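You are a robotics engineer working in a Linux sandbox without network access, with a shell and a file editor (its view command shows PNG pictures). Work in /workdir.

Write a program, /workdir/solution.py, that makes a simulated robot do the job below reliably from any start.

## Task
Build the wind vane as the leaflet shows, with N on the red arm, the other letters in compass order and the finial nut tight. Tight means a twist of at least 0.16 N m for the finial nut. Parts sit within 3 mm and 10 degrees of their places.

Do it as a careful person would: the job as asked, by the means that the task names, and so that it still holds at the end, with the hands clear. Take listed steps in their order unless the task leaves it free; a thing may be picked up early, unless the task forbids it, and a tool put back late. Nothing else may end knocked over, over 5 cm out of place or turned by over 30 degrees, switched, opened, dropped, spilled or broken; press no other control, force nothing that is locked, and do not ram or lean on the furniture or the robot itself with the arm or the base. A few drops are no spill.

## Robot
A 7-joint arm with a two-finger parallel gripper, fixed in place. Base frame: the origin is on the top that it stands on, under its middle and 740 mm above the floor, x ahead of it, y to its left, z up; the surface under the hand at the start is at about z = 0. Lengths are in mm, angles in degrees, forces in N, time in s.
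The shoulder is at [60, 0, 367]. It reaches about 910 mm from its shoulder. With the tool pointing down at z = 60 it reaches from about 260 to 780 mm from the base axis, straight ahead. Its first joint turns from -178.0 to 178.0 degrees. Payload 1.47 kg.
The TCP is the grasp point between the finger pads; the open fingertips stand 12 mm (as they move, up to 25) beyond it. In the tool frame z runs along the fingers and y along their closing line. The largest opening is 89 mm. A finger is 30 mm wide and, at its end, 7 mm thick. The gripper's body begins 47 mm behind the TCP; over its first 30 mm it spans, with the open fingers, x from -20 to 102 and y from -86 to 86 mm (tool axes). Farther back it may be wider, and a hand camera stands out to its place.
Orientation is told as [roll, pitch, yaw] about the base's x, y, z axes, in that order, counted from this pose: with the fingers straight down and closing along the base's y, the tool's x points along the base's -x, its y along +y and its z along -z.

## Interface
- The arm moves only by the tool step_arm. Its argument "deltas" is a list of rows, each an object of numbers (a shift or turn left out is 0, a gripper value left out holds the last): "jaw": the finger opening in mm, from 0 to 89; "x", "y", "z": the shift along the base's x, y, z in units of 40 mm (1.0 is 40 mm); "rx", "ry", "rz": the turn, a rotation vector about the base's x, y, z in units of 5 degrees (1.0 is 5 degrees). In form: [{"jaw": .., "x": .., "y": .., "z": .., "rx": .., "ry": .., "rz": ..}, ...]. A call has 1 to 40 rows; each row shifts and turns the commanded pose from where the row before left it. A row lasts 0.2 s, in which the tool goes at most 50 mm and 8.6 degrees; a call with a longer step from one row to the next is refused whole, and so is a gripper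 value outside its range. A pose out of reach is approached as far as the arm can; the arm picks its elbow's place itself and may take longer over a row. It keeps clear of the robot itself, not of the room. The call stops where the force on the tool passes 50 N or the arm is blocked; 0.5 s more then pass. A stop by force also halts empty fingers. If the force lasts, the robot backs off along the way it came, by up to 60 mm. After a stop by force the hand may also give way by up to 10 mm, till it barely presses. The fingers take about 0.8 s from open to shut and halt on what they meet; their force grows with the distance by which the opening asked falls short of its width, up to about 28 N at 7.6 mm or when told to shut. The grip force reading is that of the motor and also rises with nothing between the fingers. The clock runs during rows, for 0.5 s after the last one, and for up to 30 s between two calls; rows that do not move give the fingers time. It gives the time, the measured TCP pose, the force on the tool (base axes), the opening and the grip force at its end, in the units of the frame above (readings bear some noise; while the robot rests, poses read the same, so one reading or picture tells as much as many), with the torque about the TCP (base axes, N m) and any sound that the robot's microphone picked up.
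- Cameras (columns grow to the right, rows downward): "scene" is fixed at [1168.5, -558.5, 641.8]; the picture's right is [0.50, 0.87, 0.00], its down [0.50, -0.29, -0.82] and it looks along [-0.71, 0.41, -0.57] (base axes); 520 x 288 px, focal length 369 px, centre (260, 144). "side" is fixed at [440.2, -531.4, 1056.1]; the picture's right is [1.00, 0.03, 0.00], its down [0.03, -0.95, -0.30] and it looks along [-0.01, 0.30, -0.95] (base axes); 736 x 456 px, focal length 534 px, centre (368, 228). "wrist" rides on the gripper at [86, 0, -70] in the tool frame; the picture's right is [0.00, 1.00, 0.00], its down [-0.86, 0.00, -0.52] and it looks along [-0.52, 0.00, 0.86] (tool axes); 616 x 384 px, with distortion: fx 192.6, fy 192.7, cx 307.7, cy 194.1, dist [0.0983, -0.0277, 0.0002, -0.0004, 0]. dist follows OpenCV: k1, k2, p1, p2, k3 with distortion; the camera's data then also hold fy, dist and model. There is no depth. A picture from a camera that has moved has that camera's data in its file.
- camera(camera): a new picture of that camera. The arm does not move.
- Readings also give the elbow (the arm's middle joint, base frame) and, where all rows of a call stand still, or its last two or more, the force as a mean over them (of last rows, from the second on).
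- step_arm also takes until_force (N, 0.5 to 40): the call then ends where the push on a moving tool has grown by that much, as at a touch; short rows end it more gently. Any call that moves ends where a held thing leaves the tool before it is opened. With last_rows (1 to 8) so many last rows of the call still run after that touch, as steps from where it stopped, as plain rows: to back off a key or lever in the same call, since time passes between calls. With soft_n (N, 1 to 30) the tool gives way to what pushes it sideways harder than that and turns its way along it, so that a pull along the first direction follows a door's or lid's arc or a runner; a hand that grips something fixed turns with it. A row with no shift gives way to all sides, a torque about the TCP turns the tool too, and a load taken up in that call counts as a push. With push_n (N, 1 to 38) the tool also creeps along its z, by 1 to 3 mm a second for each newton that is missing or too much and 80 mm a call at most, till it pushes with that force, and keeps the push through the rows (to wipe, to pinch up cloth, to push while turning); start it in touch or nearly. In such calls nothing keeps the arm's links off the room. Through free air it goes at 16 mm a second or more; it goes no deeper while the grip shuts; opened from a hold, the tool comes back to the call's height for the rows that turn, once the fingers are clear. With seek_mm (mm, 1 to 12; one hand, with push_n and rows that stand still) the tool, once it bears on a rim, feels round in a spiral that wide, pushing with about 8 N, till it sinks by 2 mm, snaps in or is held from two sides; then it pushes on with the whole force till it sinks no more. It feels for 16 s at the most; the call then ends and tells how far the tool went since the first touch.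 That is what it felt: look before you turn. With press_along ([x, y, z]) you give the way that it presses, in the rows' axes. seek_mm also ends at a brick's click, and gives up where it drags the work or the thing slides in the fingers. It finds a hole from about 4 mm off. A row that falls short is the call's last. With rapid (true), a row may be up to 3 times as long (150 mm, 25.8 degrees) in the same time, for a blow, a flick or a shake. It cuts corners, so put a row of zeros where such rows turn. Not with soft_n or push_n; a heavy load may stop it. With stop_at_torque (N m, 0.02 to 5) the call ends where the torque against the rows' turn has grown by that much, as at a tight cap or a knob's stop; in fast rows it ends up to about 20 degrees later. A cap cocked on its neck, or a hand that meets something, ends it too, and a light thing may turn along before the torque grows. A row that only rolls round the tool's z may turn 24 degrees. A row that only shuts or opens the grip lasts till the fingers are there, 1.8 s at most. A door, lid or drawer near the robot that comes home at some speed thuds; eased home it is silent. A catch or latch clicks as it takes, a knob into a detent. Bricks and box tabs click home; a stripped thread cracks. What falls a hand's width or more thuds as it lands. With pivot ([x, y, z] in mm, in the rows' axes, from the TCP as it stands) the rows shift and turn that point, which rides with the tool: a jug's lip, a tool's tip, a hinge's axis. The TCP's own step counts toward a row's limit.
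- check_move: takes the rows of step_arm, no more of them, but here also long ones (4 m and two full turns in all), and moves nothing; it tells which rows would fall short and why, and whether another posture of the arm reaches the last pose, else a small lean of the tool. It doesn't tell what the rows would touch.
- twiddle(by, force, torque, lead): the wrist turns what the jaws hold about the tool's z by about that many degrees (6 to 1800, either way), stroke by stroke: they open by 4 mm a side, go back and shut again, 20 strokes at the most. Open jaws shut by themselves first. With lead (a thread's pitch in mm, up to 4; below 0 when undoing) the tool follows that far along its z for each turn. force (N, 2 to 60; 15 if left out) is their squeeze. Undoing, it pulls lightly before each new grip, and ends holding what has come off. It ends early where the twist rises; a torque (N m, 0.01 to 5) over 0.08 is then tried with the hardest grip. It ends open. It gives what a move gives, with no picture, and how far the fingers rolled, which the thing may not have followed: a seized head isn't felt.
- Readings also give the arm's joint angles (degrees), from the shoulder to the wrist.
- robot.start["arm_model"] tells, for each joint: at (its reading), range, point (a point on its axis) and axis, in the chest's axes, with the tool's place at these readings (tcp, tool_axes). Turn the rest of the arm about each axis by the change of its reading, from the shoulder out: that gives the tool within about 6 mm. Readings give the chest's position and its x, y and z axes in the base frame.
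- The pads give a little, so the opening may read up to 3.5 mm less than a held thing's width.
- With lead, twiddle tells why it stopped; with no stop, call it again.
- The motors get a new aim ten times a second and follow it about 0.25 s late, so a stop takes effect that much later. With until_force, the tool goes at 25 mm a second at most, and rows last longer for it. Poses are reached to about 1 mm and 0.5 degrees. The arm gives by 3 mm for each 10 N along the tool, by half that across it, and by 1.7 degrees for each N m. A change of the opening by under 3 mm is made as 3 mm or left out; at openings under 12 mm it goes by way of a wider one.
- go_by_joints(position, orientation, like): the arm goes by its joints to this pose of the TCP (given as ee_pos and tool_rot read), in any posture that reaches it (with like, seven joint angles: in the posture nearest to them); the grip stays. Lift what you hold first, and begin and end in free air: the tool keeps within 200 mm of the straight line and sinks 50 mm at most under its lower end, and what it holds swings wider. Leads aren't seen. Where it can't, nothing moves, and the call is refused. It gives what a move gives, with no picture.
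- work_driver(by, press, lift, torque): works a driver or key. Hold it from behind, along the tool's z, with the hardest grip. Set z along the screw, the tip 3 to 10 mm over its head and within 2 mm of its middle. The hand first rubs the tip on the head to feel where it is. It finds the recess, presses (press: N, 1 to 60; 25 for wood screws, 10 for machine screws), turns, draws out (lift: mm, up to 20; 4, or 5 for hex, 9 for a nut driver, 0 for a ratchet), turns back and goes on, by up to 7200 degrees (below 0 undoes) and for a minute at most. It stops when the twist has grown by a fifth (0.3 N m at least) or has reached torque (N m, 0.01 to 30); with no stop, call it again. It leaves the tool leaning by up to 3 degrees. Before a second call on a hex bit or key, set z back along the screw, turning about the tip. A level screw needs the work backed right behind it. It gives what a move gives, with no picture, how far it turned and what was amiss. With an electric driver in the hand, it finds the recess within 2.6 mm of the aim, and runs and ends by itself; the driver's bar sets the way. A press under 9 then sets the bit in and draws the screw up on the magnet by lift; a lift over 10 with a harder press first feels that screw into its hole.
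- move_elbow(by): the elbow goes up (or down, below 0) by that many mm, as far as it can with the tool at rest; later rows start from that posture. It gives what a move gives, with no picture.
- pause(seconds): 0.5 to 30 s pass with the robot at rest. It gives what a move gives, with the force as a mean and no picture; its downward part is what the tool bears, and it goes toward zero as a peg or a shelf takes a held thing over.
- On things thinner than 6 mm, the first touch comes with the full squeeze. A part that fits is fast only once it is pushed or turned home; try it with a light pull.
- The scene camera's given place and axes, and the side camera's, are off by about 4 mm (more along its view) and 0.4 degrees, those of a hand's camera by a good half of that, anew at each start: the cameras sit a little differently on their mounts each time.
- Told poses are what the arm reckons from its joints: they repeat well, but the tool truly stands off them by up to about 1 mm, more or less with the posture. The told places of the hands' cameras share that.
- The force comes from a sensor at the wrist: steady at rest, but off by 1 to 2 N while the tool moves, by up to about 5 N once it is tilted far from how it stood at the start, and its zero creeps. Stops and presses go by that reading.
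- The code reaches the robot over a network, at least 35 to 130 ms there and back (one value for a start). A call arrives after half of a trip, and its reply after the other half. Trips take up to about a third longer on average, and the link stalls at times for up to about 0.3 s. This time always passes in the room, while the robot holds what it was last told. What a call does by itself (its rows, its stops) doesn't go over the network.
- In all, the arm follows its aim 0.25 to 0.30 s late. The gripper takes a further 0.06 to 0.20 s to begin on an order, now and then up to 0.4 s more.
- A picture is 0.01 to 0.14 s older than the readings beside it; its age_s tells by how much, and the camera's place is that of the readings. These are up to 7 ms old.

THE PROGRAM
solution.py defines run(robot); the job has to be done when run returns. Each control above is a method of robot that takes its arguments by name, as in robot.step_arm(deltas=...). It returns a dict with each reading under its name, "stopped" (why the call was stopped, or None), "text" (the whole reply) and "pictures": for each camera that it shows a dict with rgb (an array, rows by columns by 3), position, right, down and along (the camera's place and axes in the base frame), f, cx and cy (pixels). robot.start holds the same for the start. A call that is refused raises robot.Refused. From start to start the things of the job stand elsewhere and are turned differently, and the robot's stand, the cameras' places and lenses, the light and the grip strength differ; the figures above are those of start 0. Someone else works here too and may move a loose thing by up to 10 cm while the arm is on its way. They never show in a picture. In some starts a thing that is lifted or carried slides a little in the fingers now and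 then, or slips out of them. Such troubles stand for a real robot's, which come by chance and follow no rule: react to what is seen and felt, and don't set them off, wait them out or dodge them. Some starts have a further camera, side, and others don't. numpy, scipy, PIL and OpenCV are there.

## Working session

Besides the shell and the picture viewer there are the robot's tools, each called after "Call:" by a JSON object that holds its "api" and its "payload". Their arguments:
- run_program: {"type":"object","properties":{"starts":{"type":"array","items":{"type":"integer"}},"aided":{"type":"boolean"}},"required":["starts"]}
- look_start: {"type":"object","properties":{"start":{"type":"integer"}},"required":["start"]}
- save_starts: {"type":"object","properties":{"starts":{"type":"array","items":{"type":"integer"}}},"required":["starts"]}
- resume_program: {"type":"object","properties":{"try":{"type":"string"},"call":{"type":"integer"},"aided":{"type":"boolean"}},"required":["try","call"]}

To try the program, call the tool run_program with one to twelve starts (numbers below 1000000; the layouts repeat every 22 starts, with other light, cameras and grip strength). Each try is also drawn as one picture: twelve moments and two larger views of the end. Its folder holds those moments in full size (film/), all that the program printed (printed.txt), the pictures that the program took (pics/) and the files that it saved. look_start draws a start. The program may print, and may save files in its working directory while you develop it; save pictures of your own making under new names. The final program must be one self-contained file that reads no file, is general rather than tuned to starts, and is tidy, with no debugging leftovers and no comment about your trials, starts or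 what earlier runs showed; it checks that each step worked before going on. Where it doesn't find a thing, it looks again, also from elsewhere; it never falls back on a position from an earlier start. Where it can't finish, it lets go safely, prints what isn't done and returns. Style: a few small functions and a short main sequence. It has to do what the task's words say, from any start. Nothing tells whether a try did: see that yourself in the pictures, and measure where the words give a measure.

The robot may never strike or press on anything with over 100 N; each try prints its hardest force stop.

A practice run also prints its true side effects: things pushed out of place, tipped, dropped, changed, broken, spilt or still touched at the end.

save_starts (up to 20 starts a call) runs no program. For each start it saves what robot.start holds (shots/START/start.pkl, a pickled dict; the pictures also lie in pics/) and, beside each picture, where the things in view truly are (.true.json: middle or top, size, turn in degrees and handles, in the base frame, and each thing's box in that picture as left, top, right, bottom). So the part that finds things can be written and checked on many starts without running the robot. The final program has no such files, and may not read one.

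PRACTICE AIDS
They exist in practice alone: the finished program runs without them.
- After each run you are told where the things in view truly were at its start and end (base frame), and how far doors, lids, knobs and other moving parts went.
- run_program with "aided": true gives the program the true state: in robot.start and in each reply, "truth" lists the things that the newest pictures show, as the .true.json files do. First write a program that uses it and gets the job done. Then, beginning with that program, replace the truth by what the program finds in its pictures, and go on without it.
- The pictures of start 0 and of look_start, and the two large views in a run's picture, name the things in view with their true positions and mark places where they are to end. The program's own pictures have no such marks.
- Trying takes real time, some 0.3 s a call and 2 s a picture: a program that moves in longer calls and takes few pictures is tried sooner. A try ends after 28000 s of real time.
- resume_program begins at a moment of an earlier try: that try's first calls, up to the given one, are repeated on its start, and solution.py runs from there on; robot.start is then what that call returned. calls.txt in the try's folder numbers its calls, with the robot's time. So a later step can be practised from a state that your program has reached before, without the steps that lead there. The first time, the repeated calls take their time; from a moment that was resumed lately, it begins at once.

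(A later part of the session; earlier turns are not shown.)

```bash
cd /workdir; cat src/50_fit.py src/55_search.py
```

```text
# ---------------------------------------------------------------- fitting models to pictures

Match = namedtuple('Match', 'points pull miss weight support')
# offsets: of the joints' readings; error: in how the camera sits; clarity: how plainly its pictures show edges.
Calibration = namedtuple('Calibration', 'offsets error clarity', defaults=(np.zeros(7), pose(), 1))


def hand_pieces(opening):
    side, end = opening / 2, tip(opening)
    finger = [box((-17, 17), (side, side + 8), (end - 45, end + 1)), box((-13, 13), (side + 2, side + 15), (end - 45, end - 9)),
              np.vstack([box((-20, 20), (side + 2, side + 20), [end - 26]), box((-20, 20), (8, 0.7 * side + 62), [-60])])]
    return [*finger, *[piece * (1, -1, 1) for piece in finger], box((-40, 40), (-60, 60), (-160, -45))]


@cache
def faces(part, opening=0):
    """The planes of each piece of a model."""
    return [np.unique(ConvexHull(piece).equations.round(4), axis=0)
            for piece in (hand_pieces(opening) if part == 'hand' else PIECES[part])]


@cache
def edges(part):
    """Short stretches of a model's edges: middle, span and the normals of the faces on both sides."""
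    spacing, rows = max(1.5, np.median(np.ptp(np.vstack(PIECES[part]), axis=0)) / 50), []
    for piece in PIECES[part]:
        hull = ConvexHull(piece)
        for i, k in product(range(len(hull.simplices)), range(3)):
            normals = hull.equations[[i, hull.neighbors[i, k]], :3]
            if i < hull.neighbors[i, k] and normals[0] @ normals[1] < 0.9999:
                a, b = piece[np.delete(hull.simplices[i], k)]
                count = int(norm(b - a) / spacing) + 1
                rows += [(a + (t + 0.5) / count * (b - a), (b - a) / count, *normals) for t in range(count)]
    rows = np.array(rows)
    for planes, (out, back) in product(faces(part), ((2, 3), (3, 2))):
        beside = rows[:, 0] + 0.5 * rows[:, out] - 0.15 * rows[:, back]
        rows = rows[(beside @ planes[:, :3].T + planes[:, 3]).max(1) > 0]
    return rows


def covered(points, eye, T, pieces):
    """Which points a thing at pose T hides from the eye."""
    hidden, ends = np.zeros(len(points), bool), apply(inverse(T), np.vstack([points, eye]))
    for planes in pieces:
        heights = ends @ planes[:, :3].T + planes[:, 3] + 0.3
        near, far = heights[:-1], heights[-1]
        t = near / (near - far + 1e-9)
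        enter = np.where(near > 0, np.where(far > 0, 2, t), 0).max(1)
        hidden |= enter < np.where((near <= 0) & (far > 0), t, 1).min(1)
    return hidden


def camera_pose(picture):
    return pose(picture['position'], np.column_stack([picture[axis] for axis in ('right', 'down', 'along')]))


class View:
    """A picture of the hand camera, freed of its distortion."""
    ZOOM = 1.5

    def __init__(self, picture, readings, calibration):
        K = np.array([[picture['f'], 0, picture['cx'] - 0.5], [0, picture['fy'], picture['cy'] - 0.5], [0, 0, 1]])
        self.size = np.multiply(picture['rgb'].shape[1::-1], self.ZOOM).astype(int)
        self.focal, self.centre = self.ZOOM * picture['f'], self.ZOOM * K[:2, 2]
        lens = np.column_stack([self.focal * X, self.focal * Y, (*self.centre, 1)])
        maps = cv2.initUndistortRectifyMap(K, np.array(picture['dist']), None, lens, self.size, cv2.CV_32FC1)
        self.rgb = cv2.remap(picture['rgb'], *maps, cv2.INTER_CUBIC, borderMode=cv2.BORDER_REPLICATE)
        self.valid = cv2.erode(cv2.remap(np.ones(picture['rgb'].shape[:2], np.uint8), *maps, cv2.INTER_NEAREST),
                               np.ones((7, 7)), borderValue=0)
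        self.joints, self.opening, self.masks = np.array(readings['joint angles']), readings['gripper_width'], {}
        self.told = told_pose(readings), camera_pose(picture)
        self.correct(calibration)

    def correct(self, calibration):
        self.tool, self.camera = warp(self.joints, calibration.offsets) @ self.told @ [pose(), calibration.error]
        self.clarity = calibration.clarity

    @cached_property
    def slopes(self):
        return [cv2.Scharr(self.rgb, cv2.CV_16S, *way) for way in ((1, 0), (0, 1))]

    @cached_property
    def tints(self):
        """Hue, strength, lightness and redness of the pixels; the teal of the bench sets the white balance."""
        logs = np.log(np.float32(self.rgb) + 8)
        some = logs[::4, ::4][self.valid[::4, ::4] > 0]
        teal = (some[:, 1:] - some[:, :1]).min(1) > 0.1
        red, green, blue = cv2.split(logs - np.median(some[teal] if teal.any() else some, 0))
        redness = red - green - 0.42
        strength, hue = cv2.cartToPolar(redness, green - blue - 0.05, angleInDegrees=True)
        return np.dstack([(hue + 90) % 360 - 90, strength, green, redness])

    @cached_property
    def bench(self):
        """The pixels within the outline of the bench top."""
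        teal = cv2.morphologyEx(self.coloured(['teal']) * self.valid, cv2.MORPH_OPEN, np.ones((5, 5)))
        blobs = [blob for blob in cv2.findContours(teal, cv2.RETR_EXTERNAL, cv2.CHAIN_APPROX_SIMPLE)[0]
                 if cv2.contourArea(blob) > 2000]
        return cv2.fillConvexPoly(teal, cv2.convexHull(np.vstack(blobs)), 1) > 0 if blobs else teal > 0

    def coloured(self, colours):
        for colour in set(colours) - set(self.masks):
            self.masks[colour] = cv2.inRange(self.tints, *zip(*TINTS[colour])) > 0
        return np.any([self.masks[colour] for colour in colours], 0)

    def project(self, points):
        local = apply(inverse(self.camera), points)
        return self.focal * local[..., :2] / np.maximum(local[..., 2:], 1) + self.centre

    def sees(self, points, things):
        """Which points are in the picture and not hidden."""
        seen, eye = sample(self.valid, self.project(points)[None])[0] > 0, self.camera[:3, 3]
        seen[seen] = ~covered(points[seen], eye, self.tool, faces('hand', round(self.opening)))
        for name, T in things.items():
            middle, radius = bounds(name)
            rays, line = points[seen] - eye, apply(T, middle[None])[0] - eye
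            near = np.flatnonzero(seen)[norm(np.cross(unit(rays), line), axis=1) < radius]
            if len(near):
                seen[near] = ~covered(points[near], eye, T, faces(kind(name)))
        return seen

    def outline(self, name, T, things):
        """The stretches of a thing's edges that show in the picture."""
        rows = edges(kind(name))
        facing = np.einsum('nk,njk->nj', unit(apply(inverse(T), self.camera[None, :3, 3]) - rows[:, 0]), rows[:, 2:])
        rim = (facing[:, 0] > 0) != (facing[:, 1] > 0)
        crease = (facing.min(1) > 0.1) & ((rows[:, 2] * rows[:, 3]).sum(1) < 0.8)
        rows = rows[rim | crease]
        return rows[self.sees(apply(T, rows[:, 0]), {**things, name: T})]

    def match(self, rows, T, reach):
        """Looks across each stretch, within reach (pixels), for the edge in the picture."""
        points = apply(T, rows[:, 0])
        at = self.project(points)
        span = self.project(apply(T, rows[:, 0] + rows[:, 1])) - at
        along, steps = unit(span), np.arange(-int(2 * reach) - 2, int(2 * reach) + 3)
        across = along[:, ::-1] * (1, -1)
        slope = np.stack([sample(image, at[:, None] + steps[:, None] * across[:, None]) for image in self.slopes], -1) / 32
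        height, slant = [norm(np.einsum('nsck,nk->nsc', slope, way), axis=2) for way in (across, along)]
        before, peak, after = height[:, :-2], height[:, 1:-1], height[:, 2:]
        miss = steps[1:-1] + 0.5 * (after - before) / np.maximum(2 * peak - before - after, 1e-6)
        clear = np.maximum(peak - slant[:, 1:-1], 0) * (peak >= np.maximum(before, after))
        worth = clear / (clear + 6) * np.exp(-0.5 * np.minimum(miss / reach, 9) ** 2)
        best = np.arange(len(rows)), worth.argmax(1)
        local = apply(inverse(self.camera), points)
        pull = np.column_stack([across, -(across * local[:, :2]).sum(1) / local[:, 2]]) * self.focal / local[:, 2:]
        return Match(points, pull @ self.camera[:3, :3].T, miss[best].clip(-50, 50), worth[best], norm(span, axis=1))


def sample(image, at):
    return cv2.remap(image, np.float32(at), None, cv2.INTER_LINEAR) if at.size else np.zeros(at.shape[:2] + image.shape[2:])


@cache
def bounds(name):
    """Middle and radius of a ball round a thing."""
    corners = np.vstack(PIECES[kind(name)])
    middle = (corners.min(0) + corners.max(0)) / 2
    return middle, norm(corners - middle, axis=1).max()


def middle_of(name, T):
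    return apply(T, bounds(name)[0][None])[0]


def levers(points, pull, about):
    """How a shift (mm) and a turn (degrees) about a point move the edges across the picture."""
    return np.hstack([pull, np.radians(np.cross(points - about, pull))])


def twisted(T, twist, about):
    return pose(about + twist[:3], turn_matrix(twist[3:])) @ shifted(T, -about)


def fit(views, name, T, things, doubt, reach, axes=np.eye(3)):
    """Fits a thing's edges to the pictures. doubt: how far shift and turn may be off, for each of the axes.

    Returns the pose and the share of its outline that the pictures bear out."""
    start, about, twist = T, middle_of(name, T), np.zeros(6)
    scale = np.kron(np.eye(2), axes) / doubt
    stiffness = scale @ scale.T
    for turn, width in enumerate(np.geomspace(reach, 1.1, 9)):
        if turn % 3 == 0:
            outlines = [view.outline(name, T, things) for view in views]
        found = Match(*map(np.concatenate, zip(*[view.match(rows, T, width) for view, rows in zip(views, outlines)])))
        J, weight = levers(found.points, found.pull, middle_of(name, T)), found.weight * found.support / (4 * width ** 2)
        twist += np.linalg.solve(J.T * weight @ J + stiffness, J.T * weight @ found.miss - stiffness @ twist)
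        T = twisted(start, twist, about)
    return T, found.weight @ found.support / (found.support.sum() + 20) / views[0].clarity


def calibrate(views, name, T, things):
    """Calibrates arm and camera by pictures of one upright thing. Returns its pose and the calibration."""
    start, about, twist = T, middle_of(name, T), np.zeros(19)
    stiffness = np.diag(np.power([10, 10, 0.3, 0.05, 0.05, 5, 3, 3, 6, 0.4, 0.4, 0.4, *[0.2] * 7], -2.))
    for width in np.geomspace(9, 1.1, 18):
        normal, pull = stiffness.copy(), -stiffness @ twist
        for view in views:
            found = view.match(view.outline(name, T, things), T, width)
            camera, *joints = [-levers(found.points, found.pull, A[:3, 3]) @ np.kron(np.eye(2), A[:3, :3])
                               for A in (view.camera, *frames(view.joints))]
            J = np.column_stack([levers(found.points, found.pull, middle_of(name, T)), camera,
                                 *[joint[:, 5 - i % 2] for i, joint in enumerate(joints)]])
            weight = found.weight * found.support / (4 * width ** 2)
            normal, pull = normal + J.T * weight @ J, pull + J.T * weight @ found.miss
        twist += np.linalg.solve(normal, pull)
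        T, calibration = twisted(start, twist[:6], about), Calibration(twist[12:], pose(twist[6:9], turn_matrix(twist[9:12])))
        for view in views:
            view.correct(calibration)
    return T, calibration._replace(clarity=min(fit(views, name, T, things, [0.1] * 6, 1.2)[1] / 0.6, 1.1))


# ---------------------------------------------------------------- finding things by colour and shape

Guess = namedtuple('Guess', 'score name pose')

# Limits of hue (degrees), strength, lightness and redness (logs of ratios).
ANY = (-999, 999)
TINTS = {
    'teal': ((135, 225), (0.25, 9), (-1.2, 9), ANY),
    'red': ((-15, 32), (0.5, 9), ANY, ANY),
    'orange': ((28, 76), ANY, (-9, 0.3), (0.48, 9)),
    'copper': ((28, 86), (0.25, 9), (-9, 0.3), (0.12, 9)),
    'gold': ((70, 105), (0.5, 9), ANY, (-9, 0.48)),
    'wood': ((42, 95), (0.2, 1.5), (-1.2, 9), (-9, 0.48)),
    'white': (ANY, (0, 0.25), (-0.55, 9), ANY),
    'paper': (ANY, (0, 0.25), (0.1, 9), ANY),
    'grey': (ANY, (0, 0.2), (-1.3, 0.4), ANY),
    'black': (ANY, (0, 0.5), (-9, -0.5), (-0.42, 9)),
    'seal': ((-25, 42), (0.13, 1.3), (-1.1, 0.6), ANY)}
COLOURS = {
    **dict.fromkeys('ESW', ['white']), **dict.fromkeys(('board', 'rest'), ['wood']),
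    'N': ['red'], 'bearing': ['seal'], 'hub': ['grey'], 'scoop': ['orange'], 'cover': ['black'],
    'vane': ['copper'], 'nut': ['gold'], 'cross': ['black', 'grey', 'red'], 'leaflet': ['paper']}
# Turns that leave a thing's silhouette much the same.
TWINS = {**dict.fromkeys(('N', 'E', 'S', 'board', 'rest'), yawed([180])), 'hub': yawed(range(15, 120, 15)),
         'scoop': pose(7 * Z, turn_matrix(np.outer(range(45, 360, 45), unit(np.array([52, 0, 12]))))) @ pose(-7 * Z)}
UPRIGHT, TUMBLED = (5, 5, 0.2, 0.1, 0.1, 10), (5, 5, 5, 10, 10, 10)


def grown(mask):
    return cv2.dilate(np.uint8(mask), np.ones((5, 5))) > 0


def silhouette(view, pieces, T):
    mask = np.zeros_like(view.valid)
    for piece in pieces:
        points = apply(T, np.linspace(piece[:, None], piece, 12).reshape(-1, 3) if len(piece) == 8 else piece)
        points = points[(points - view.camera[:3, 3]) @ view.camera[:3, 2] > 10]
        if len(points):
            cv2.fillConvexPoly(mask, cv2.convexHull(view.project(points).clip(-9999, 9999).astype(np.int32)), 1)
    return grown(mask)


def evidence(view, colours, things):
    """Per pixel: how much it speaks for a further thing of these colours, and whether it tells anything."""
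    sought = grown(view.coloured(colours)) & ~view.coloured(['teal'])
    telling = (view.valid > 0) & ~silhouette(view, hand_pieces(view.opening), view.tool)
    if colours != ['paper']:
        telling &= view.bench | ~sought
    for name, T in things.items():
        if name in ('leaflet', 'stand'):
            telling &= ~silhouette(view, PIECES[name], T)
        elif kind(name) != 'walls':
            telling &= ~(silhouette(view, PIECES[kind(name)], T) & grown(view.coloured(COLOURS[kind(name)])) & sought)
    return cv2.GaussianBlur(np.float32(np.dstack([np.where(sought, 1, -1) * telling, telling])), (0, 0), 1.2)


def votes(views, maps, points):
    """The mean vote for each row of points; near views count most, and blind ones a little."""
    vote = weight = 0
    for view, image in zip(views, maps):
        nearness = 1 / ((points[:, :1] - view.camera[:3, 3]) ** 2).sum((1, 2))
        ayes, telling = sample(image, view.project(points)).mean(1).T
        vote, weight = vote + nearness * ayes, weight + nearness * (telling + 0.8 / len(views))
    return vote / weight * (1 + 0.8 / len(views))


@cache
def marks(part):
    """Points spread over a thing that show its colour."""
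    points = lathe((8.2, 10), (8.2, 0), sides=50) if part == 'bearing' else surface(part)
    chosen, far = [], np.full(len(points), np.inf)
    for _ in range(70):
        chosen.append(points[far.argmax()])
        far = np.minimum(far, norm(points - chosen[-1], axis=1))
    return np.array(chosen)


def likeness(views, maps, part, poses):
    """How well the silhouette of a thing lies on its colour, from -1 to 1."""
    points = apply(poses, marks(part))
    return votes(views, maps, points) - 0.03 * np.maximum(-1 - points[..., 2].min(1), 0)


@cache
def rests(part):
    """Poses in which a part can lie on the bench."""
    planes, middle = ConvexHull(np.vstack(PIECES[part])).equations, surface(part).mean(0)
    feet = middle - planes[:, :3] * (planes @ (*middle, 1))[:, None]
    stable = planes[(feet @ planes[:, :3].T + planes[:, 3]).max(1) < 0.3]
    lying = pose(-stable[:, 3:] * Z, np.array([Rotation.align_vectors([-Z], [down])[0].as_matrix() for down in stable[:, :3]]))
    leaning = pose(9 * Z, spin(0, RANDOM.uniform(0, 360, len(lying)))) @ pose(-7 * Z)
    return np.vstack([lying, leaning]) if part == 'scoop' else lying


def climb(views, maps, part, spots, yaws, tumbled):
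    """Tries many poses at some spots and improves the best of them at random."""
    count, (middle, radius) = 6000 if tumbled else 1500, bounds(part)
    poses = yawed(RANDOM.choice(yaws, count)) @ (RANDOM.choice(rests(part), count) if tumbled else pose())
    shifts = RANDOM.choice(spots, count) - apply(poses, RANDOM.choice(marks(part), (count, 1)))[:, 0]
    shifts[:, 2] = RANDOM.choice([0, 0, 12], count) * (part in SITES)
    poses = shifted(poses, shifts)
    scores = likeness(views, maps, part, poses)
    spread = np.multiply((1, 1, 0.5 * tumbled, tumbled, 0.7 * tumbled, 2), np.repeat((2 + radius / 12, 7), 3))
    for keep, scale in zip(np.geomspace(count / 50, 8, 11).astype(int), np.geomspace(1.3, 0.1, 11)):
        poses, twists = poses[np.argsort(-scores)[:keep]], RANDOM.normal(0, scale, (keep, 20, 6)) * spread
        twists[:, 0], about = 0, apply(poses, middle[None])
        turns = turn_matrix(twists[..., 3:].reshape(-1, 3)).reshape(keep, 20, 3, 3)
        tried = pose(about + twists[..., :3], turns) @ shifted(poses[:, None], -about)
        scores = likeness(views, maps, part, tried.reshape(-1, 4, 4)).reshape(keep, 20)
        poses, scores = tried[np.arange(keep), scores.argmax(1)], scores.max(1)
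    kept = []
    for T in poses[np.argsort(-scores)]:
        if all(np.greater(gap(T, other), (8, 25)).any() for other in kept):
            kept.append(T)
    return kept[:3]


def judged(views, maps, name, T, things, tumbled):
    """Fits a rough pose to the edges and scores it; lying poses start a little behind."""
    if name == 'bearing' and T[2, 2] < 0:
        T = T @ pose(10 * Z, DOWN)
    T, share = fit(views, name, T, things, TUMBLED if tumbled else UPRIGHT, 4 + bounds(name)[1] / 30)
    return Guess(share + 0.4 * likeness(views, maps, kind(name), T[None])[0] - 0.06 * tumbled, name, T)


def guess(views, maps, names, things, spots, yaws):
    """Guesses at what lies at some spots: upright at first, then in any pose."""
    guesses = []
    for tumbled in [True] if kind(names[0]) == 'scoop' else [False, True] if kind(names[0]) in SITES else [False]:
        if max([found.score for found in guesses], default=0) < 0.8:
            for name in names:
                poses = climb(views, maps, kind(name), spots, yaws, tumbled)
                poses += [poses[0] @ turn for turn in TWINS.get(kind(name), ())]
                guesses += [judged(views, maps, name, T, things, tumbled) for T in poses]
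    return guesses


def search(views, names, things, area, tries, yaws=range(360)):
    """Guesses, the best first, at the likeliest places of an area, for things of one colour."""
    maps = [evidence(view, COLOURS[kind(names[0])], things) for view in views]
    radius, heights = bounds(names[0])[1], (60, 130, 200) if names == ['leaflet'] else (8, 20)
    hot = np.max([[votes(views, maps, row[:, None] + height * Z) for row in area] for height in heights], 0).clip(0, 1) ** 2
    guesses = []
    for _ in range(tries):
        heat = cv2.GaussianBlur(hot, (0, 0), radius / 4 / norm(area[0, 1] - area[0, 0]))
        seed = area.reshape(-1, 3)[heat.argmax()]
        spots = area[(hot > 0.1) & (norm(area - seed, axis=2) < radius)]
        if not len(spots):
            break
        blur = [norm(view.camera[:3, 3] - seed) / (sample(image, view.project(seed[None, None]))[0, 0, 1] + 0.3 * view.sees(seed[None], {})[0] + 0.01)
                for view, image in zip(views, maps)]
        guesses += guess(*[[items[i] for i in np.argsort(blur)[:4]] for items in (views, maps)], names, things, spots, yaws)
        hot[norm(area - seed, axis=2) < 0.7 * radius] = 0
    return sorted(guesses, key=lambda found: -found.score)


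def patch(T, xs, ys, spacing=4):
    """A grid of points on the bench."""
    x, y = np.meshgrid(np.arange(*xs, spacing), np.arange(*ys, spacing))
    return apply(T, np.dstack([x, y, 0 * x])) * (1, 1, 0)


LOOKALIKES = [[['board'], ['rest']], [['N'], ['vane'], ['nut'], ['scoop 1', 'scoop 2', 'scoop 3']],
              [['E', 'S', 'W'], ['hub'], ['cover']], [['bearing']]]


def discover(views, wanted, things, area, spare=1, least=0.45):
    """Searches an area for some things, those of strong colours first; returns the poses of those found."""
    found = {}
    for group in LOOKALIKES:
        guesses, known = [], {**things, **found}
        group = [[name for name in names if name in wanted] for names in group]
        for names in filter(None, group):
            guesses += search(views, sorted(set(map(kind, names))), known, area, sum(map(len, group)) + spare)
        for score, part, T in sorted(guesses, key=lambda guess: -guess.score):
            names = [name for name in wanted if kind(name) == part and name not in found]
            if names and score > least and not any(overlap(part, T, *other) for other in found.items()):
                found[names[0]] = T
    return found


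def overlap(name, T, other, U):
    """Whether two things would take up the same room."""
    inside = [(apply(inverse(U) @ T, surface(name)) @ planes[:, :3].T + planes[:, 3]).max(1) < 1 for planes in faces(kind(other))]
    return np.any(inside, 0).mean() > (0.25 if kind(other) not in SITES else 0.08)
```

```bash
cd /workdir; cat src/60_scene.py 
```

```text
# ---------------------------------------------------------------- keeping track of the bench

ABOVE_ALL, ABOVE_PARTS, ABOVE_BENCH = 285, 110, 50
SHIFTED, NEARLY = (3, 3, 0.7, 0.1, 0.1, 2), (1.5, 1.5, 0.7, 1, 1, 3)
MOVABLE, BORNE_OUT = ('board', 'rest', *STEPS), 0.4


class Scene:
    """Where the things are, as the hand camera has seen them."""

    def __init__(self, arm):
        self.arm, self.things, self.seated, self.last_seen = arm, {'stand': pose()}, [], {}
        self.mount = inverse(arm.tool) @ camera_pose(arm.reply['pictures']['wrist'])
        self.calibration, self.surveyed = Calibration(), False

    def put(self, name, T):
        """Notes where a thing is; what is seated on it goes along."""
        for other in self.seated:
            if carrier(other) == name:
                self.put(other, T @ inverse(self.things[name]) @ self.things[other])
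        self.things[name] = T
        self.last_seen.pop(name, None)

    def lose(self, name, near):
        self.things.pop(name, None)
        self.last_seen[name] = near * (1, 1, 0)
        if name in self.seated:
            self.seated.remove(name)

    def loose(self):
        return [name for name in STEPS if name not in self.seated]

    def missing(self):
        return [name for name in MOVABLE if name not in self.things]

    def picture(self):
        return View(self.arm.robot.camera(camera='wrist')['pictures']['wrist'], self.arm.reply, self.calibration)

    def look(self, targets, ways, distance, floor):
        """Pictures of some targets, each from its way, as far as the arm can get there."""
        space, views = Space(self.things), []
        for target, way in zip(*np.broadcast_arrays(targets, ways)):
            for tool in viewpoints(space, self.arm, self.mount, target, way, distance, floor)[:3]:
                with suppress(Trouble):
                    self.arm.travel(space, hand_balls(round(self.arm.opening)), tool, floor=floor)
                    views.append(self.picture())
                    break
        if not views:
            raise Trouble('the camera cannot get there')
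        return views

    def look_round(self, target, distance, sides=(-100, 0, 100), floor=ABOVE_BENCH):
        return self.look(target, spin(2, heading(-target) + np.array(sides)) @ (0.8 * X + Z), distance, floor)

    def look_over_bench(self):
        spots = [(x, y, 0) for y in (130, -120) for x in np.sign(y) * np.array([330, 110, -110, -330])]
        ways = [Z - 0.25 * np.sign(y) * Y for _, y, _ in spots]
        cross = self.things['cross']
        return self.look(apply(cross, np.array(spots)), ways @ cross[:3, :3].T, 250, ABOVE_PARTS)

    def refit(self, views, name, doubt, reach=4):
        """Fits a thing to new pictures, and tells whether they bear it out."""
        T, share = fit(views, name, self.things[name], without(self.things, name), doubt, reach)
        if share > BORNE_OUT:
            self.put(name, T)
        return share > BORNE_OUT

    def find_cross(self):
        """Looks down from high up, ever wider, till the cross is seen. Its red arm gives its y axis."""
        views = []
        for sides in ((-50, 0, 50), (25, -25), (-95, 95)):
            ways = spin(2, sides) @ X
            views += self.look(SHOULDER * X + 380 * ways, Z - 0.15 * ways, 400, ABOVE_ALL)
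            found = search(views, ['cross'], {'stand': pose()}, patch(pose(), (0, 800), (-600, 600), 6), 5)
            if found and found[0].score > (0.62 if len(views) < 6 else 0.5):
                turned = found[0].pose @ yawed([0, 90, 180, 270])
                arms = apply(turned, box((-9, 0, 9), range(50, 120, 5), [ARM_TOP]))
                self.put('cross', turned[votes(views, [evidence(view, ['red'], {}) for view in views], arms).argmax()])
                return views
        raise Trouble('the cross is not to be seen')

    def survey(self):
        """Finds the cross, the leaflet and the parts, and learns how the camera sits on the hand."""
        self.arm.move(shifted(self.arm.tool, max(ABOVE_ALL + 60 - self.arm.tool[2, 3], 0) * Z))
        self.arm.jaws(0)
        self.things.update({f'walls {turn}': yawed(turn) @ pose(450 * X) for turn in (-45, 0, 45)})
        views = self.find_cross()
        cross = self.things['cross']
        self.things = {'stand': pose(), 'cross': cross, 'walls': cross}
        views += self.look(apply(cross, box((-120, 120), [300], [80])), cross[:3, :3] @ (Z - 0.6 * Y), 380, ABOVE_ALL)
        for found in search(views, ['leaflet'], self.things, patch(cross, (-400, 400), (150, 480), 8), 1,
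                            heading(cross[:3, 0]) + np.arange(-45, 45))[:1]:
            self.put('leaflet', found.pose)
        views += self.look_over_bench()
        views += self.look_round(cross[:3, 3] + 40 * Z, 220, (-135, -45, 45, 135), ABOVE_PARTS)
        self.things['cross'], self.calibration = calibrate(views, 'cross', cross, self.things)
        self.arm.offsets = self.calibration.offsets
        self.arm.rest()
        for view in views:
            view.correct(self.calibration)
        self.things.update(discover(views, self.missing(), self.things, patch(cross, *BENCH)))
        self.surveyed = True

    def bare(self, views, name):
        """In what share of a thing's place the pictures show the bare bench."""
        points, bare = apply(self.things[name], marks(kind(name))), []
        for view in views:
            mask = view.coloured(['teal', 'wood']) & ~grown(view.coloured(COLOURS[kind(name)]))
            bare += list(sample(np.float32(mask), view.project(points[view.sees(points, self.things)])[None])[0])
        return np.mean(bare) if len(bare) > 25 else 0

    def forget_moved(self, views):
        for name in MOVABLE:
            if name in self.things and self.bare(views, name) > 0.6:
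                self.lose(name, middle_of(name, self.things[name]))

    def find_again(self, name):
        """Searches for a thing round the place where it was last, and then all over the bench."""
        if name in self.last_seen:
            near = self.last_seen.pop(name)
            views = self.look_round(near, 260, floor=ABOVE_PARTS)
            self.forget_moved(views)
            self.things.update(discover(views, self.missing(), self.things, patch(pose(near), (-220, 220), (-220, 220))))
        if name not in self.things:
            views = self.look_over_bench()
            self.forget_moved(views)
            self.things.update(discover(views, self.missing(), self.things, patch(self.things['cross'], *BENCH), 3))
        return name in self.things

    def best_guess(self, views, name):
        """What lies about where a loose part was, and just how."""
        T, radius, others = self.things[name], bounds(name)[1] + 10, without(self.things, name)
        kin = {kind(other) for other in self.loose() if COLOURS[kind(other)] == COLOURS[kind(name)]}
        maps = [evidence(view, COLOURS[kind(name)], others) for view in views]
        guesses = search(views, sorted(kin), others, patch(pose(middle_of(name, T)), *[(-radius, radius)] * 2, 3), 1)
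        return max(*guesses, *[judged(views, maps, kind(name), T, others, tumbled) for tumbled in (False, True)],
                   key=lambda found: found.score)

    def inspect(self, name):
        """Looks closely at a loose part, to learn just how it lies and whether its neighbours have moved."""
        middle = middle_of(name, self.things[name])
        views = self.look_round(middle, 150 + bounds(name)[1] / 3)
        score, part, T = self.best_guess(views, name)
        if score < 0.5:
            self.lose(name, middle)
            raise Trouble('it is not where it was')
        if part != kind(name):
            self.things.update({name: self.things[part]} if part in self.things else {}, **{part: T})
            raise Trouble(f'that was {part}')
        self.put(name, T)
        self.forget_moved(views)
        for other in self.neighbours(name, 70):
            if overlap(name, T, other, self.things[other]):
                self.lose(other, middle)
            elif not self.refit(views, other, NEARLY):
                score, part, U = self.best_guess(views, other)
                if score > 0.6 and part == kind(other):
                    self.put(other, U)
        for other in set(self.last_seen) & set(self.missing()):
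            self.find_again(other)

    def neighbours(self, name, within, T=None):
        """The loose parts near a part, or near a pose T of it, the nearest first."""
        gaps = {other: distance(self.things[name] if T is None else T, name, self.things[other], other)
                for other in self.loose() if other != name and other in self.things}
        return [other for other in sorted(gaps, key=gaps.get) if gaps[other] < within]

    def follow_cross(self):
        """Searches for the cross round the place where it stood."""
        cross = self.things['cross']
        views = self.look_round(cross[:3, 3], 330, floor=2 * ABOVE_PARTS)
        found = search(views, ['cross'], without(self.things, 'cross', *self.seated),
                       patch(cross, (-220, 220), (-220, 220), 6), 2, heading(cross[:3, 0]) + np.arange(-40, 40))
        if found and found[0].score > 0.5:
            self.put('cross', found[0].pose)

    def follow_spin(self, views, name, riders):
        """Finds how far a part has turned on the mast, by its edges and by the colour of the riders that turn with it."""
        T, others = self.things[name], without(self.things, name, *riders)
        maps = [evidence(view, COLOURS[kind(riders[0])], others) for view in views if riders]

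        def colour(turned):
            return sum((likeness(views, maps, kind(rider), turned @ inverse(T) @ self.things[rider]) for rider in riders),
                       np.zeros(len(turned)))

        turned = T @ yawed(np.arange(-60, 60, 1.5) * (1 if name == 'hub' else 3))
        fits = [fit(views, name, U, without(self.things, name), (0.5, 0.5, 0.5, 0.3, 0.3, 4), 5)
                for U in (turned[colour(turned).argmax()], *turned[::8])]
        self.put(name, max(fits, key=lambda found: found[1] + 0.3 * colour(found[0][None])[0])[0])

    def review(self, target, sides=(-55, 55)):
        """Looks at what is built so far, which may have shifted or turned. Returns the pictures."""
        views = self.look_round(target, 170, sides)
        if not self.refit(views, 'cross', SHIFTED, 6):
            self.follow_cross()
        if 'hub' in self.seated:
            self.follow_spin(views, 'hub', [name for name in self.seated if carrier(name) == 'hub'])
        if 'vane' in self.seated:
            self.follow_spin(views, 'vane', ['vane'])
        self.forget_moved(views)
        return views

    def confirm(self, name, seat):
        """Looks whether a part has come to sit on its seat; from other sides too, if that is not plain."""
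        self.things[name] = seat
        self.seated.append(name)
        for sides in ((-55, 55), (-125, 0, 125)):
            views = self.review(middle_of(name, seat), sides)
            if name in self.seated and self.refit(views, name, (2, 2, 3, 3, 3, 5), 5) and sits(self.things, name):
                return
        self.lose(name, seat[:3, 3])
        raise Trouble('it does not sit on its seat')
```

```bash
cd /workdir; cat src/70_steps.py src/90_run.py; cat dev/wrap.py
```

```text
# ---------------------------------------------------------------- handling the parts

TOUCH = 1.6


def pick(scene, name, hold):
    """Takes a part off the bench. Returns the hold as it has turned out."""
    arm, lying = scene.arm, scene.things[name]
    path = pick_path(Space(without(scene.things, name)), name, hold, lying)
    arm.jaws(hold.opening)
    arm.travel(Space(scene.things), hand_balls(hold.opening), *path)
    if not scene.refit([scene.picture()], name, NEARLY):
        raise Trouble('it is not where it was')
    above, tool, *lift = scene.things[name] @ inverse(lying) @ path
    if arm.move(backed(tool, 25), 10, until_force=6) or arm.move(tool, 5, until_force=6):
        arm.move(above)
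        raise Trouble('the hand met something')
    arm.jaws(0)
    if not arm.holds(hold):
        arm.jaws(hold.opening)
        arm.move(above)
        raise Trouble('the jaws missed it')
    off = (inverse(tool) @ arm.tool)[:3, 3] * (1, 0, 1)
    del scene.things[name]
    for goal in lift:
        arm.move(goal, 8, until_force=12)
    return hold._replace(tool=hold.tool @ pose(off))


def carry(scene, name, plan, drop):
    """Brings the held part above its place."""
    arm, load = scene.arm, load_balls(name, inverse(plan.hold.tool))
    if not arm.empty():
        arm.travel(Space(scene.things), np.vstack([hand_balls(plan.hold.width), load]),
                   *place_path(plan.place @ plan.hold.tool, drop))
    if arm.empty():
        raise Trouble('it slipped out')


def seen_in_hand(scene, view, name, hold):
    """The pose of the held part in the tool's frame: as it was gripped, unless it has plainly slid or swung."""
    tool, across = scene.arm.tool, scene.arm.tool[:3, 1]
    gripped = tool @ inverse(hold.tool)
    aside = unit(np.cross(across, middle_of(name, gripped) - view.camera[:3, 3]))
    axes, maps = np.column_stack([aside, across, np.cross(aside, across)]), [evidence(view, COLOURS[kind(name)], scene.things)]

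    def fitted(T, doubt, handicap):
        T, share = fit([view], name, T, scene.things, doubt, 5, axes)
        return Guess(share + 0.4 * likeness([view], maps, kind(name), T[None])[0] - handicap, name, T)

    guesses = [fitted(gripped, (1.5, 0.5, 0.15, 1, 3, 1), 0)]
    for sag, swing in product((0, 4, 8), (0, 12, -12, 25, -25)):
        slid = shifted(tool, -sag * Z) @ pose(18 * Z, spin(1, swing)) @ pose(-18 * Z) @ inverse(hold.tool)
        guesses.append(fitted(slid, (2, 0.5, 0.7, 1, 4, 1), 0.1))
    return inverse(tool) @ max(guesses, key=lambda found: found.score).pose


def lower(arm, goal, zero, rims, slack):
    """Feels the tool down to a goal, slowly at the rims (heights above it), and circles where the part catches.

    Tells whether the part got there but for the slack, or else out of the fingers."""
    circles = 2 * len(rims)
    for _ in range(80):
        miss, force = (goal - arm.tool)[:3, 3], arm.force - zero
        left, caught = -miss[2], force[2] > TOUCH
        if left < (slack if caught else 0.3) or arm.empty():
            return True
        if not caught:
            step = np.clip(min(left - rim - 2.5 for rim in (*rims, 0) if left > rim - 4), 0.9, 8)
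            aside = 0.7 * miss[:2] if left > max(rims) + 0.5 else 0.15 * force[:2]
            arm.nudge(*[np.r_[aside, -step] / 2] * 2)
        elif circles:
            arm.circle(1.7 - 0.6 * (circles % 2 == 0))
            circles -= 1
        else:
            break
    return False


def press(arm, goal, zero, most, steer=0.5):
    """Pushes the tool down to a goal with at most that force, giving way sideways."""
    step = 0.8
    for _ in range(80):
        miss, force = (goal - arm.tool)[:3, 3], arm.force - zero
        if miss[2] > -0.2 or force[2] > most:
            break
        arm.nudge(*[np.r_[0.15 * force[:2] + steer * miss[:2], -step] / 2] * 2)
        left = (arm.tool - goal)[2, 3]
        step = np.clip(min(1.5 * (-miss[2] - left), left - 3), 0.9, 4)


def release(scene, name, hold, T):
    scene.arm.jaws(hold.opening)
    scene.things[name] = T
    scene.arm.move(backed(scene.arm.tool, HOVER), 10, until_force=8)


def set_down(scene, name, plan):
    """Lays the held part on the bench."""
    arm = scene.arm
    carry(scene, name, plan, 2 * CLEAR)
    held = seen_in_hand(scene, scene.picture(), name, plan.hold)
    tool = plan.place @ plan.hold.tool
    sag = apply(plan.place, surface(name))[:, 2].min() - apply(tool @ held, surface(name))[:, 2].min()
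    lower(arm, shifted(tool, sag * Z), arm.rest(), [0], CLEAR)
    release(scene, name, plan.hold, arm.tool @ held)


def line_up(scene, name, plan, above):
    """Brings the held part just above its place, by one picture of both. Returns the place and the tool's pose there."""
    on_carrier = inverse(scene.things[carrier(name)]) @ plan.place
    carry(scene, name, plan, above + CLEAR)
    view = scene.picture()
    held = seen_in_hand(scene, view, name, plan.hold)
    scene.things[name] = scene.arm.tool @ held
    moved = not scene.refit([view], 'cross', SHIFTED) and scene.bare([view], 'cross') > 0.25
    if carrier(name) == 'hub':
        scene.refit([view], 'hub', (0.7, 0.7, 0.5, 0.3, 0.3, 5))
    del scene.things[name]
    place = scene.things[carrier(name)] @ on_carrier
    if moved:
        raise Trouble('the cross has moved')
    if not scene.arm.holds(plan.hold) or Space(scene.things).room(place @ inverse(held), hand_balls(plan.hold.width)) < -1:
        raise Trouble('it has slid too far in the hand')
    scene.arm.move(shifted(place @ inverse(held), (above + 5) * Z), 4, until_force=6)
    return place, place @ inverse(held)


def feel_on(arm, goal, rims, slack):
    """Lowers the held part onto its seat. Where it stays on the rim, it is lifted and tried a little aside."""
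    zero = arm.rest()
    for turn in range(9):
        if lower(arm, shifted(goal, 1.2 * np.sqrt(turn) * spin(2, 137.5 * turn) @ X), zero, rims, slack):
            return
        arm.nudge(2 * Z, 2 * Z)
    arm.move(shifted(goal, (max(rims) + CLEAR) * Z), 4)
    raise Trouble('it does not go on')


def slide_on(scene, name, plan):
    """Slides the held part onto its tab, its peg or the mast, and lets go."""
    above = entry(name)
    place, goal = line_up(scene, name, plan, above)
    feel_on(scene.arm, goal, [above, above - THREAD] if name in HEIGHTS else [above], 6)
    release(scene, name, plan.hold, place)
    scene.confirm(name, place)


def fork(mast, yaw, tilt, height):
    """The tool's pose with its fingers on both sides of the mast and their lowest corners at a height."""
    R = spin(2, yaw) @ DOWN @ spin(1, tilt)
    return pose((*mast[:2], height + 3.5) - R @ (-12.5 * np.sign(R[2, 0]) * (tilt != 0), 0, tip(FORK) - 3.5), R)


def fork_path(scene):
    """Tool poses for pushing the bearing down: flat as far as the mast's tip allows, and tilted for the rest."""
    space, mast, foot = Space(without(scene.things, 'bearing')), scene.things['cross'][:3, 3], MAST_FOOT + 10
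    paths = [[fork(mast, yaw, *stage) for stage in ((0, MAST_TOP + 22), (0, foot + 24), (0, foot + 29),
                                                    (tilt, foot + 29), (tilt, foot - 2))]
             for yaw in range(0, 360, 20) for tilt in (40, -40)]
    paths = [path for path in paths if space.room(np.array(path), hand_balls(FORK)).min() > 1]
    costs = [min(space.ways(*path)[1], default=np.inf) + 0.1 * gap(path[0], scene.arm.tool)[1] + pose_cost(path[-1], FORK)
             for path in paths]
    if min(costs, default=np.inf) == np.inf:
        raise Trouble('no room to press it down')
    return paths[np.argmin(costs)]


def press_bearing(scene):
    """Pushes the bearing down the mast with the fingertips, and tells whether they got to its seat."""
    arm, path = scene.arm, fork_path(scene)
    arm.jaws(FORK)
    arm.travel(Space(scene.things), hand_balls(FORK), *path)
    for start, goal in (path[:2], path[3:]):
        arm.move(start, 10)
        press(arm, goal, arm.rest(), 41)
        left = (arm.tool - goal)[2, 3]
        arm.nudge(*[3 * Z] * 5)
        if left > 5:
            break
    arm.jaws(30)
    arm.move(backed(arm.tool, HOVER), 10, until_force=8)
    return left <= 5


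def fit_bearing(scene, name, plan):
    """Starts the tight bearing on the mast, and then presses it home."""
    arm = scene.arm
    place, goal = line_up(scene, name, plan, 3)
    zero, goal = arm.rest(), shifted(goal, -2 * Z)
    for radius in (1, 1.7, 2.4):
        press(arm, goal, zero, 3.5, 0.5 * (radius == 1))
        arm.circle(radius)
    press(arm, goal, zero, 14, 0)
    release(scene, name, plan.hold, place)
    for _ in range(3):
        if press_bearing(scene):
            break
    scene.confirm(name, seats(scene.things, name)[0])


def screw_on_nut(scene, name, plan):
    """Sets the nut on the thread and turns it tight."""
    arm = scene.arm
    feel_on(arm, line_up(scene, name, plan, 3)[1], [3], 1.2)
    if not arm.holds(plan.hold):
        raise Trouble('it slipped out')
    tight = any('torque asked for' in (arm.note(arm.robot.twiddle(by=1080, force=15, torque=NUT_TORQUE, lead=2)) or '')
                for _ in range(5))
    release(scene, name, plan.hold, seats(scene.things, name)[0])
    if not tight:
        raise Trouble('it does not get tight')
    scene.confirm(name, scene.things[name])


# ---------------------------------------------------------------- the job

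def let_go(scene, name, hold, lying):
    """Frees the hand of a part: on a clear spot of the bench, or else on whatever is under it."""
    arm = scene.arm
    for _ in range(2):
        with suppress(Trouble):
            arm.rest()
            if not arm.empty() and (plan := parking_plan(scene.things, name, hold, lying)):
                return set_down(scene, name, plan)
    if not arm.empty():
        arm.move(shifted(arm.tool, -arm.tool[2, 3] * Z), 4, until_force=4)
        release(scene, name, hold, arm.tool)
    scene.lose(name, arm.tool[:3, 3])


def handle(scene, name, plan, finish):
    """Picks a part and has finish bring it to its place. Where that fails, the hand is freed."""
    lying = scene.things[name]
    plan = plan._replace(hold=pick(scene, name, plan.hold))
    try:
        finish(scene, name, plan)
    except Trouble:
        if name not in (*scene.things, *scene.last_seen):
            let_go(scene, name, plan.hold, lying)
        scene.review(scene.things['cross'][:3, 3] + 60 * Z)
        raise


def advance(scene, name):
    """Seats a part, or else makes that easier: by clearing its seat, laying it anew or moving a neighbour."""
    seat = seats(scene.things, name)[0]
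    if name not in scene.things and not scene.find_again(name):
        return scene.confirm(name, seat)
    scene.inspect(name)
    if name != 'nut' and sits(scene.things, name):
        return scene.confirm(name, scene.things[name])
    blockers = scene.neighbours(name, 6, seat)
    if not blockers and (plan := direct_plan(scene.things, name)):
        return handle(scene, name, plan, {'bearing': fit_bearing, 'nut': screw_on_nut}.get(name, slide_on))
    moves = [(other, None) for other in blockers] or [
        (name, direct_plan), (name, staging_plan), *[(other, None) for other in (*scene.neighbours(name, 60), name)]]
    for mover, onward in moves:
        if mover != name:
            scene.inspect(mover)
        if plan := staging_plan(scene.things, mover, onward):
            return handle(scene, mover, plan, set_down)
    raise Trouble('the hand cannot get at it')


def run(robot):
    scene, tries = Scene(Arm(robot)), Counter()
    while scene.loose() and tries[name := scene.loose()[0]] < 10:
        tries[name] += 1
        try:
            if not scene.surveyed:
                scene.survey()
            advance(scene, name)
        except Trouble as trouble:
            print(f'{name}: {trouble}')
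    print('Not done: ' + ', '.join(scene.loose()) if scene.loose() else 'The wind vane is built.')


# ======================== dev logging ========================
import pickle, time, functools, traceback, sys
LOG = open('log.txt', 'w')
np.set_printoptions(precision=1, suppress=True, linewidth=220)
DEV = dict(depth=0, truth={}, arm=None, scene=None, pics=0, states=[])
def log(*a): print('%5.0f %s' % (DEV['arm'].reply['clock'] if DEV['arm'] else 0, ' ' * DEV['depth']), *a, file=LOG, flush=True)
def brief(a):
    if isinstance(a, (str, int, float, bool)) or a is None: return str(a)
    if isinstance(a, Plan): return 'Plan(%s lean %.0f at %s up %s)' % (brief(a.hold), lean(a.place @ a.hold.tool), a.place[:3, 3], a.place[2, :3])
    if isinstance(a, Hold): return 'Hold(w%.0f c%.0f skew%.0f)' % (a.width, a.cost, gap(a.aim, a.tool)[1])
    if isinstance(a, np.bool_): return str(a)
    if isinstance(a, list) and a and isinstance(a[0], View): return 'views%s' % [v.n for v in a]
    if isinstance(a, list) and a and isinstance(a[0], Guess): return ' '.join('%s %.2f %s' % (g.name, g.score, against(g.name, g.pose)) for g in a[:3])
    return ''
def against(name, T):
    th = true_poses(DEV['truth'].values())
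    ks = [k for k in th if kind(k) == kind(name)]
    if not ks: return '?'
    k = min(ks, key=lambda k: norm(middle_of(k, th[k]) - middle_of(k, T)))
    d = middle_of(k, T) - middle_of(k, th[k]); a = turn_between(th[k], T)
    if kind(k) in ('bearing', 'cover', 'nut'): a = np.degrees(np.arccos(T[2, 2].clip(-1, 1)))
    elif kind(k) == 'hub': a = np.array([np.degrees(np.arccos(T[2, 2].clip(-1, 1))), (heading(T[:3, 0]) - heading(th[k][:3, 0]) + 60) % 120 - 60])
    return 'err%s%s' % (d, np.round(a))
def traced(owner, name, quiet=False):
    f = getattr(owner, name) if not isinstance(owner, dict) else owner[name]
    @functools.wraps(f)
    def g(*a, **k):
        if not quiet: log(name, *filter(None, map(brief, a)))
        DEV['depth'] += 1; t = time.process_time()
        try: r = f(*a, **k)
        except Trouble as e:
            DEV['depth'] -= 1; log('!!', name, e); raise
        DEV['depth'] -= 1; t = time.process_time() - t
        if brief(r) not in ('', 'None') or name.endswith('plan') or t > 15 and quiet: log('->', name, brief(r), '%.0fs' % t)
        return r
    if isinstance(owner, dict): owner[name] = g
    else: setattr(owner, name, g)
for _n in 'advance pick carry set_down slide_on fit_bearing screw_on_nut press_bearing direct_plan staging_plan parking_plan let_go release lower press'.split(): traced(globals(), _n)
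for _n in ('search', 'route'): traced(globals(), _n, True)
for _n in 'survey find_again inspect confirm lose follow_cross'.split(): traced(Scene, _n)
traced(Scene, 'look', True); traced(Arm, 'travel', True)
_note, _init, _fit, _discover, _advance, _run, _nudge, _line_up, _jaws, _seen = Arm.note, Scene.__init__, fit, discover, advance, run, Arm.nudge, line_up, Arm.jaws, seen_in_hand
def note(self, reply):
    r = _note(self, reply); DEV['arm'] = self
    if r: log('STOP', r[:150], self.tool[:3, 3], self.force, self.opening)
    if 'fingers rolled' in reply: log('twiddle', reply['fingers rolled'], self.tool[:3, 3], self.force)
    return r
Arm.note = note
def nudge(self, *shifts):
    r = _nudge(self, *shifts); log('.', 'circle %.1f' % norm(shifts[0]) if len(shifts) > 8 else np.sum(shifts, 0), self.tool[:3, 3], 'F', self.force, self.opening); return r
Arm.nudge = nudge
def jaws(self, o):
    r = _jaws(self, o)
    if o == 0: log('shut', self.opening, 'F', self.force, 'lean %.0f' % lean(self.tool))
    return r
Arm.jaws = jaws
def take_truth(reply):
    new = reply.get('truth') or []
    for t in new:
        key = t['name']
        if key == 'wind scoop':
            old = [k for k, u in DEV['truth'].items() if u['name'] == key]
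            near = [k for k in old if norm(np.subtract(DEV['truth'][k]['centre'], t['centre'])) < 12]
            key = near[0] if near else 'scoop%d' % len(old)
        DEV['truth'][key] = t
def picture(self):
    reply = self.arm.robot.camera(camera='wrist'); take_truth(reply)
    view = View(reply['pictures']['wrist'], self.arm.reply, self.calibration)
    DEV['pics'] += 1; view.n = DEV['pics']
    DEV['states'].append(dict(n=view.n, clock=self.arm.reply['clock'], position=reply['pictures']['wrist']['position'], tool=self.arm.tool, joints=self.arm.joints, opening=self.arm.opening, cal=tuple(self.calibration),
                              readings={k: self.arm.reply[k] for k in ('ee_pos', 'tool_rot', 'joint angles', 'gripper_width')},
                              things=dict(self.things), seated=list(self.seated), truth=reply.get('truth')))
    return view
Scene.picture = picture
def fit(views, name, T, things, doubt, reach, *a):
    U, share = _fit(views, name, T, things, doubt, reach, *a)
    if sys._getframe(1).f_code.co_name not in ('judged', '<genexpr>', '<listcomp>', 'follow_spin', 'fitted'):
        log('fit', name, [v.n for v in views], 'share %.2f' % share, 'moved', middle_of(name, U) - middle_of(name, T), turn_between(T, U), against(name, U))
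    return U, share
def seen_in_hand(scene, view, name, hold):
    held = _seen(scene, view, name, hold); tool = scene.arm.tool; DEV['states'][-1].update(hold=tuple(hold), held=name)
    log('INHAND', name, view.n, 'lean %.0f camup %.1f' % (lean(tool), tool[2, 0]), 'nominal', against(name, tool @ inverse(hold.tool)), 'used', against(name, tool @ held), 'w', scene.arm.opening)
    return held
_spin = Scene.follow_spin
def follow_spin(self, views, name, riders):
    T = self.things[name]; _spin(self, views, name, riders)
    log('spin', name, turn_between(T, self.things[name]), against(name, self.things[name]), 'yaw on cross %.0f' % heading((inverse(self.things['cross']) @ self.things[name])[:3, 0]))
Scene.follow_spin = follow_spin
def discover(*a, **k):
    found = _discover(*a, **k); log('discovered', *['%s %s |' % (n, against(n, T)) for n, T in found.items()]); return found
_cal = calibrate
def calibrate(views, *a):
    r = _cal(views, *a); log('CAL', against('cross', r[0]), np.round(r[1][0] * 10), r[1][1][:3, 3], turn_between(pose(), r[1][1]), 'clarity %.2f' % r[1][2]); return r
def advance(scene, name):
    DEV['scene'] = scene
    DEV['states'].append(dict(n=None, clock=scene.arm.reply['clock'], name=name, joints=scene.arm.joints, cal=tuple(scene.calibration), things=dict(scene.things), seated=list(scene.seated), last_seen=dict(scene.last_seen), mount=scene.mount))
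    try: return _advance(scene, name)
    finally: pickle.dump(DEV['states'], open('states.pkl', 'wb'))
def run(robot):
    t = time.process_time()
    try: _run(robot)
    except Exception: log(traceback.format_exc()); print(traceback.format_exc()[-400:])
    pickle.dump(DEV['states'], open('states.pkl', 'wb'))
    log('END cpu %.0f' % (time.process_time() - t))
```

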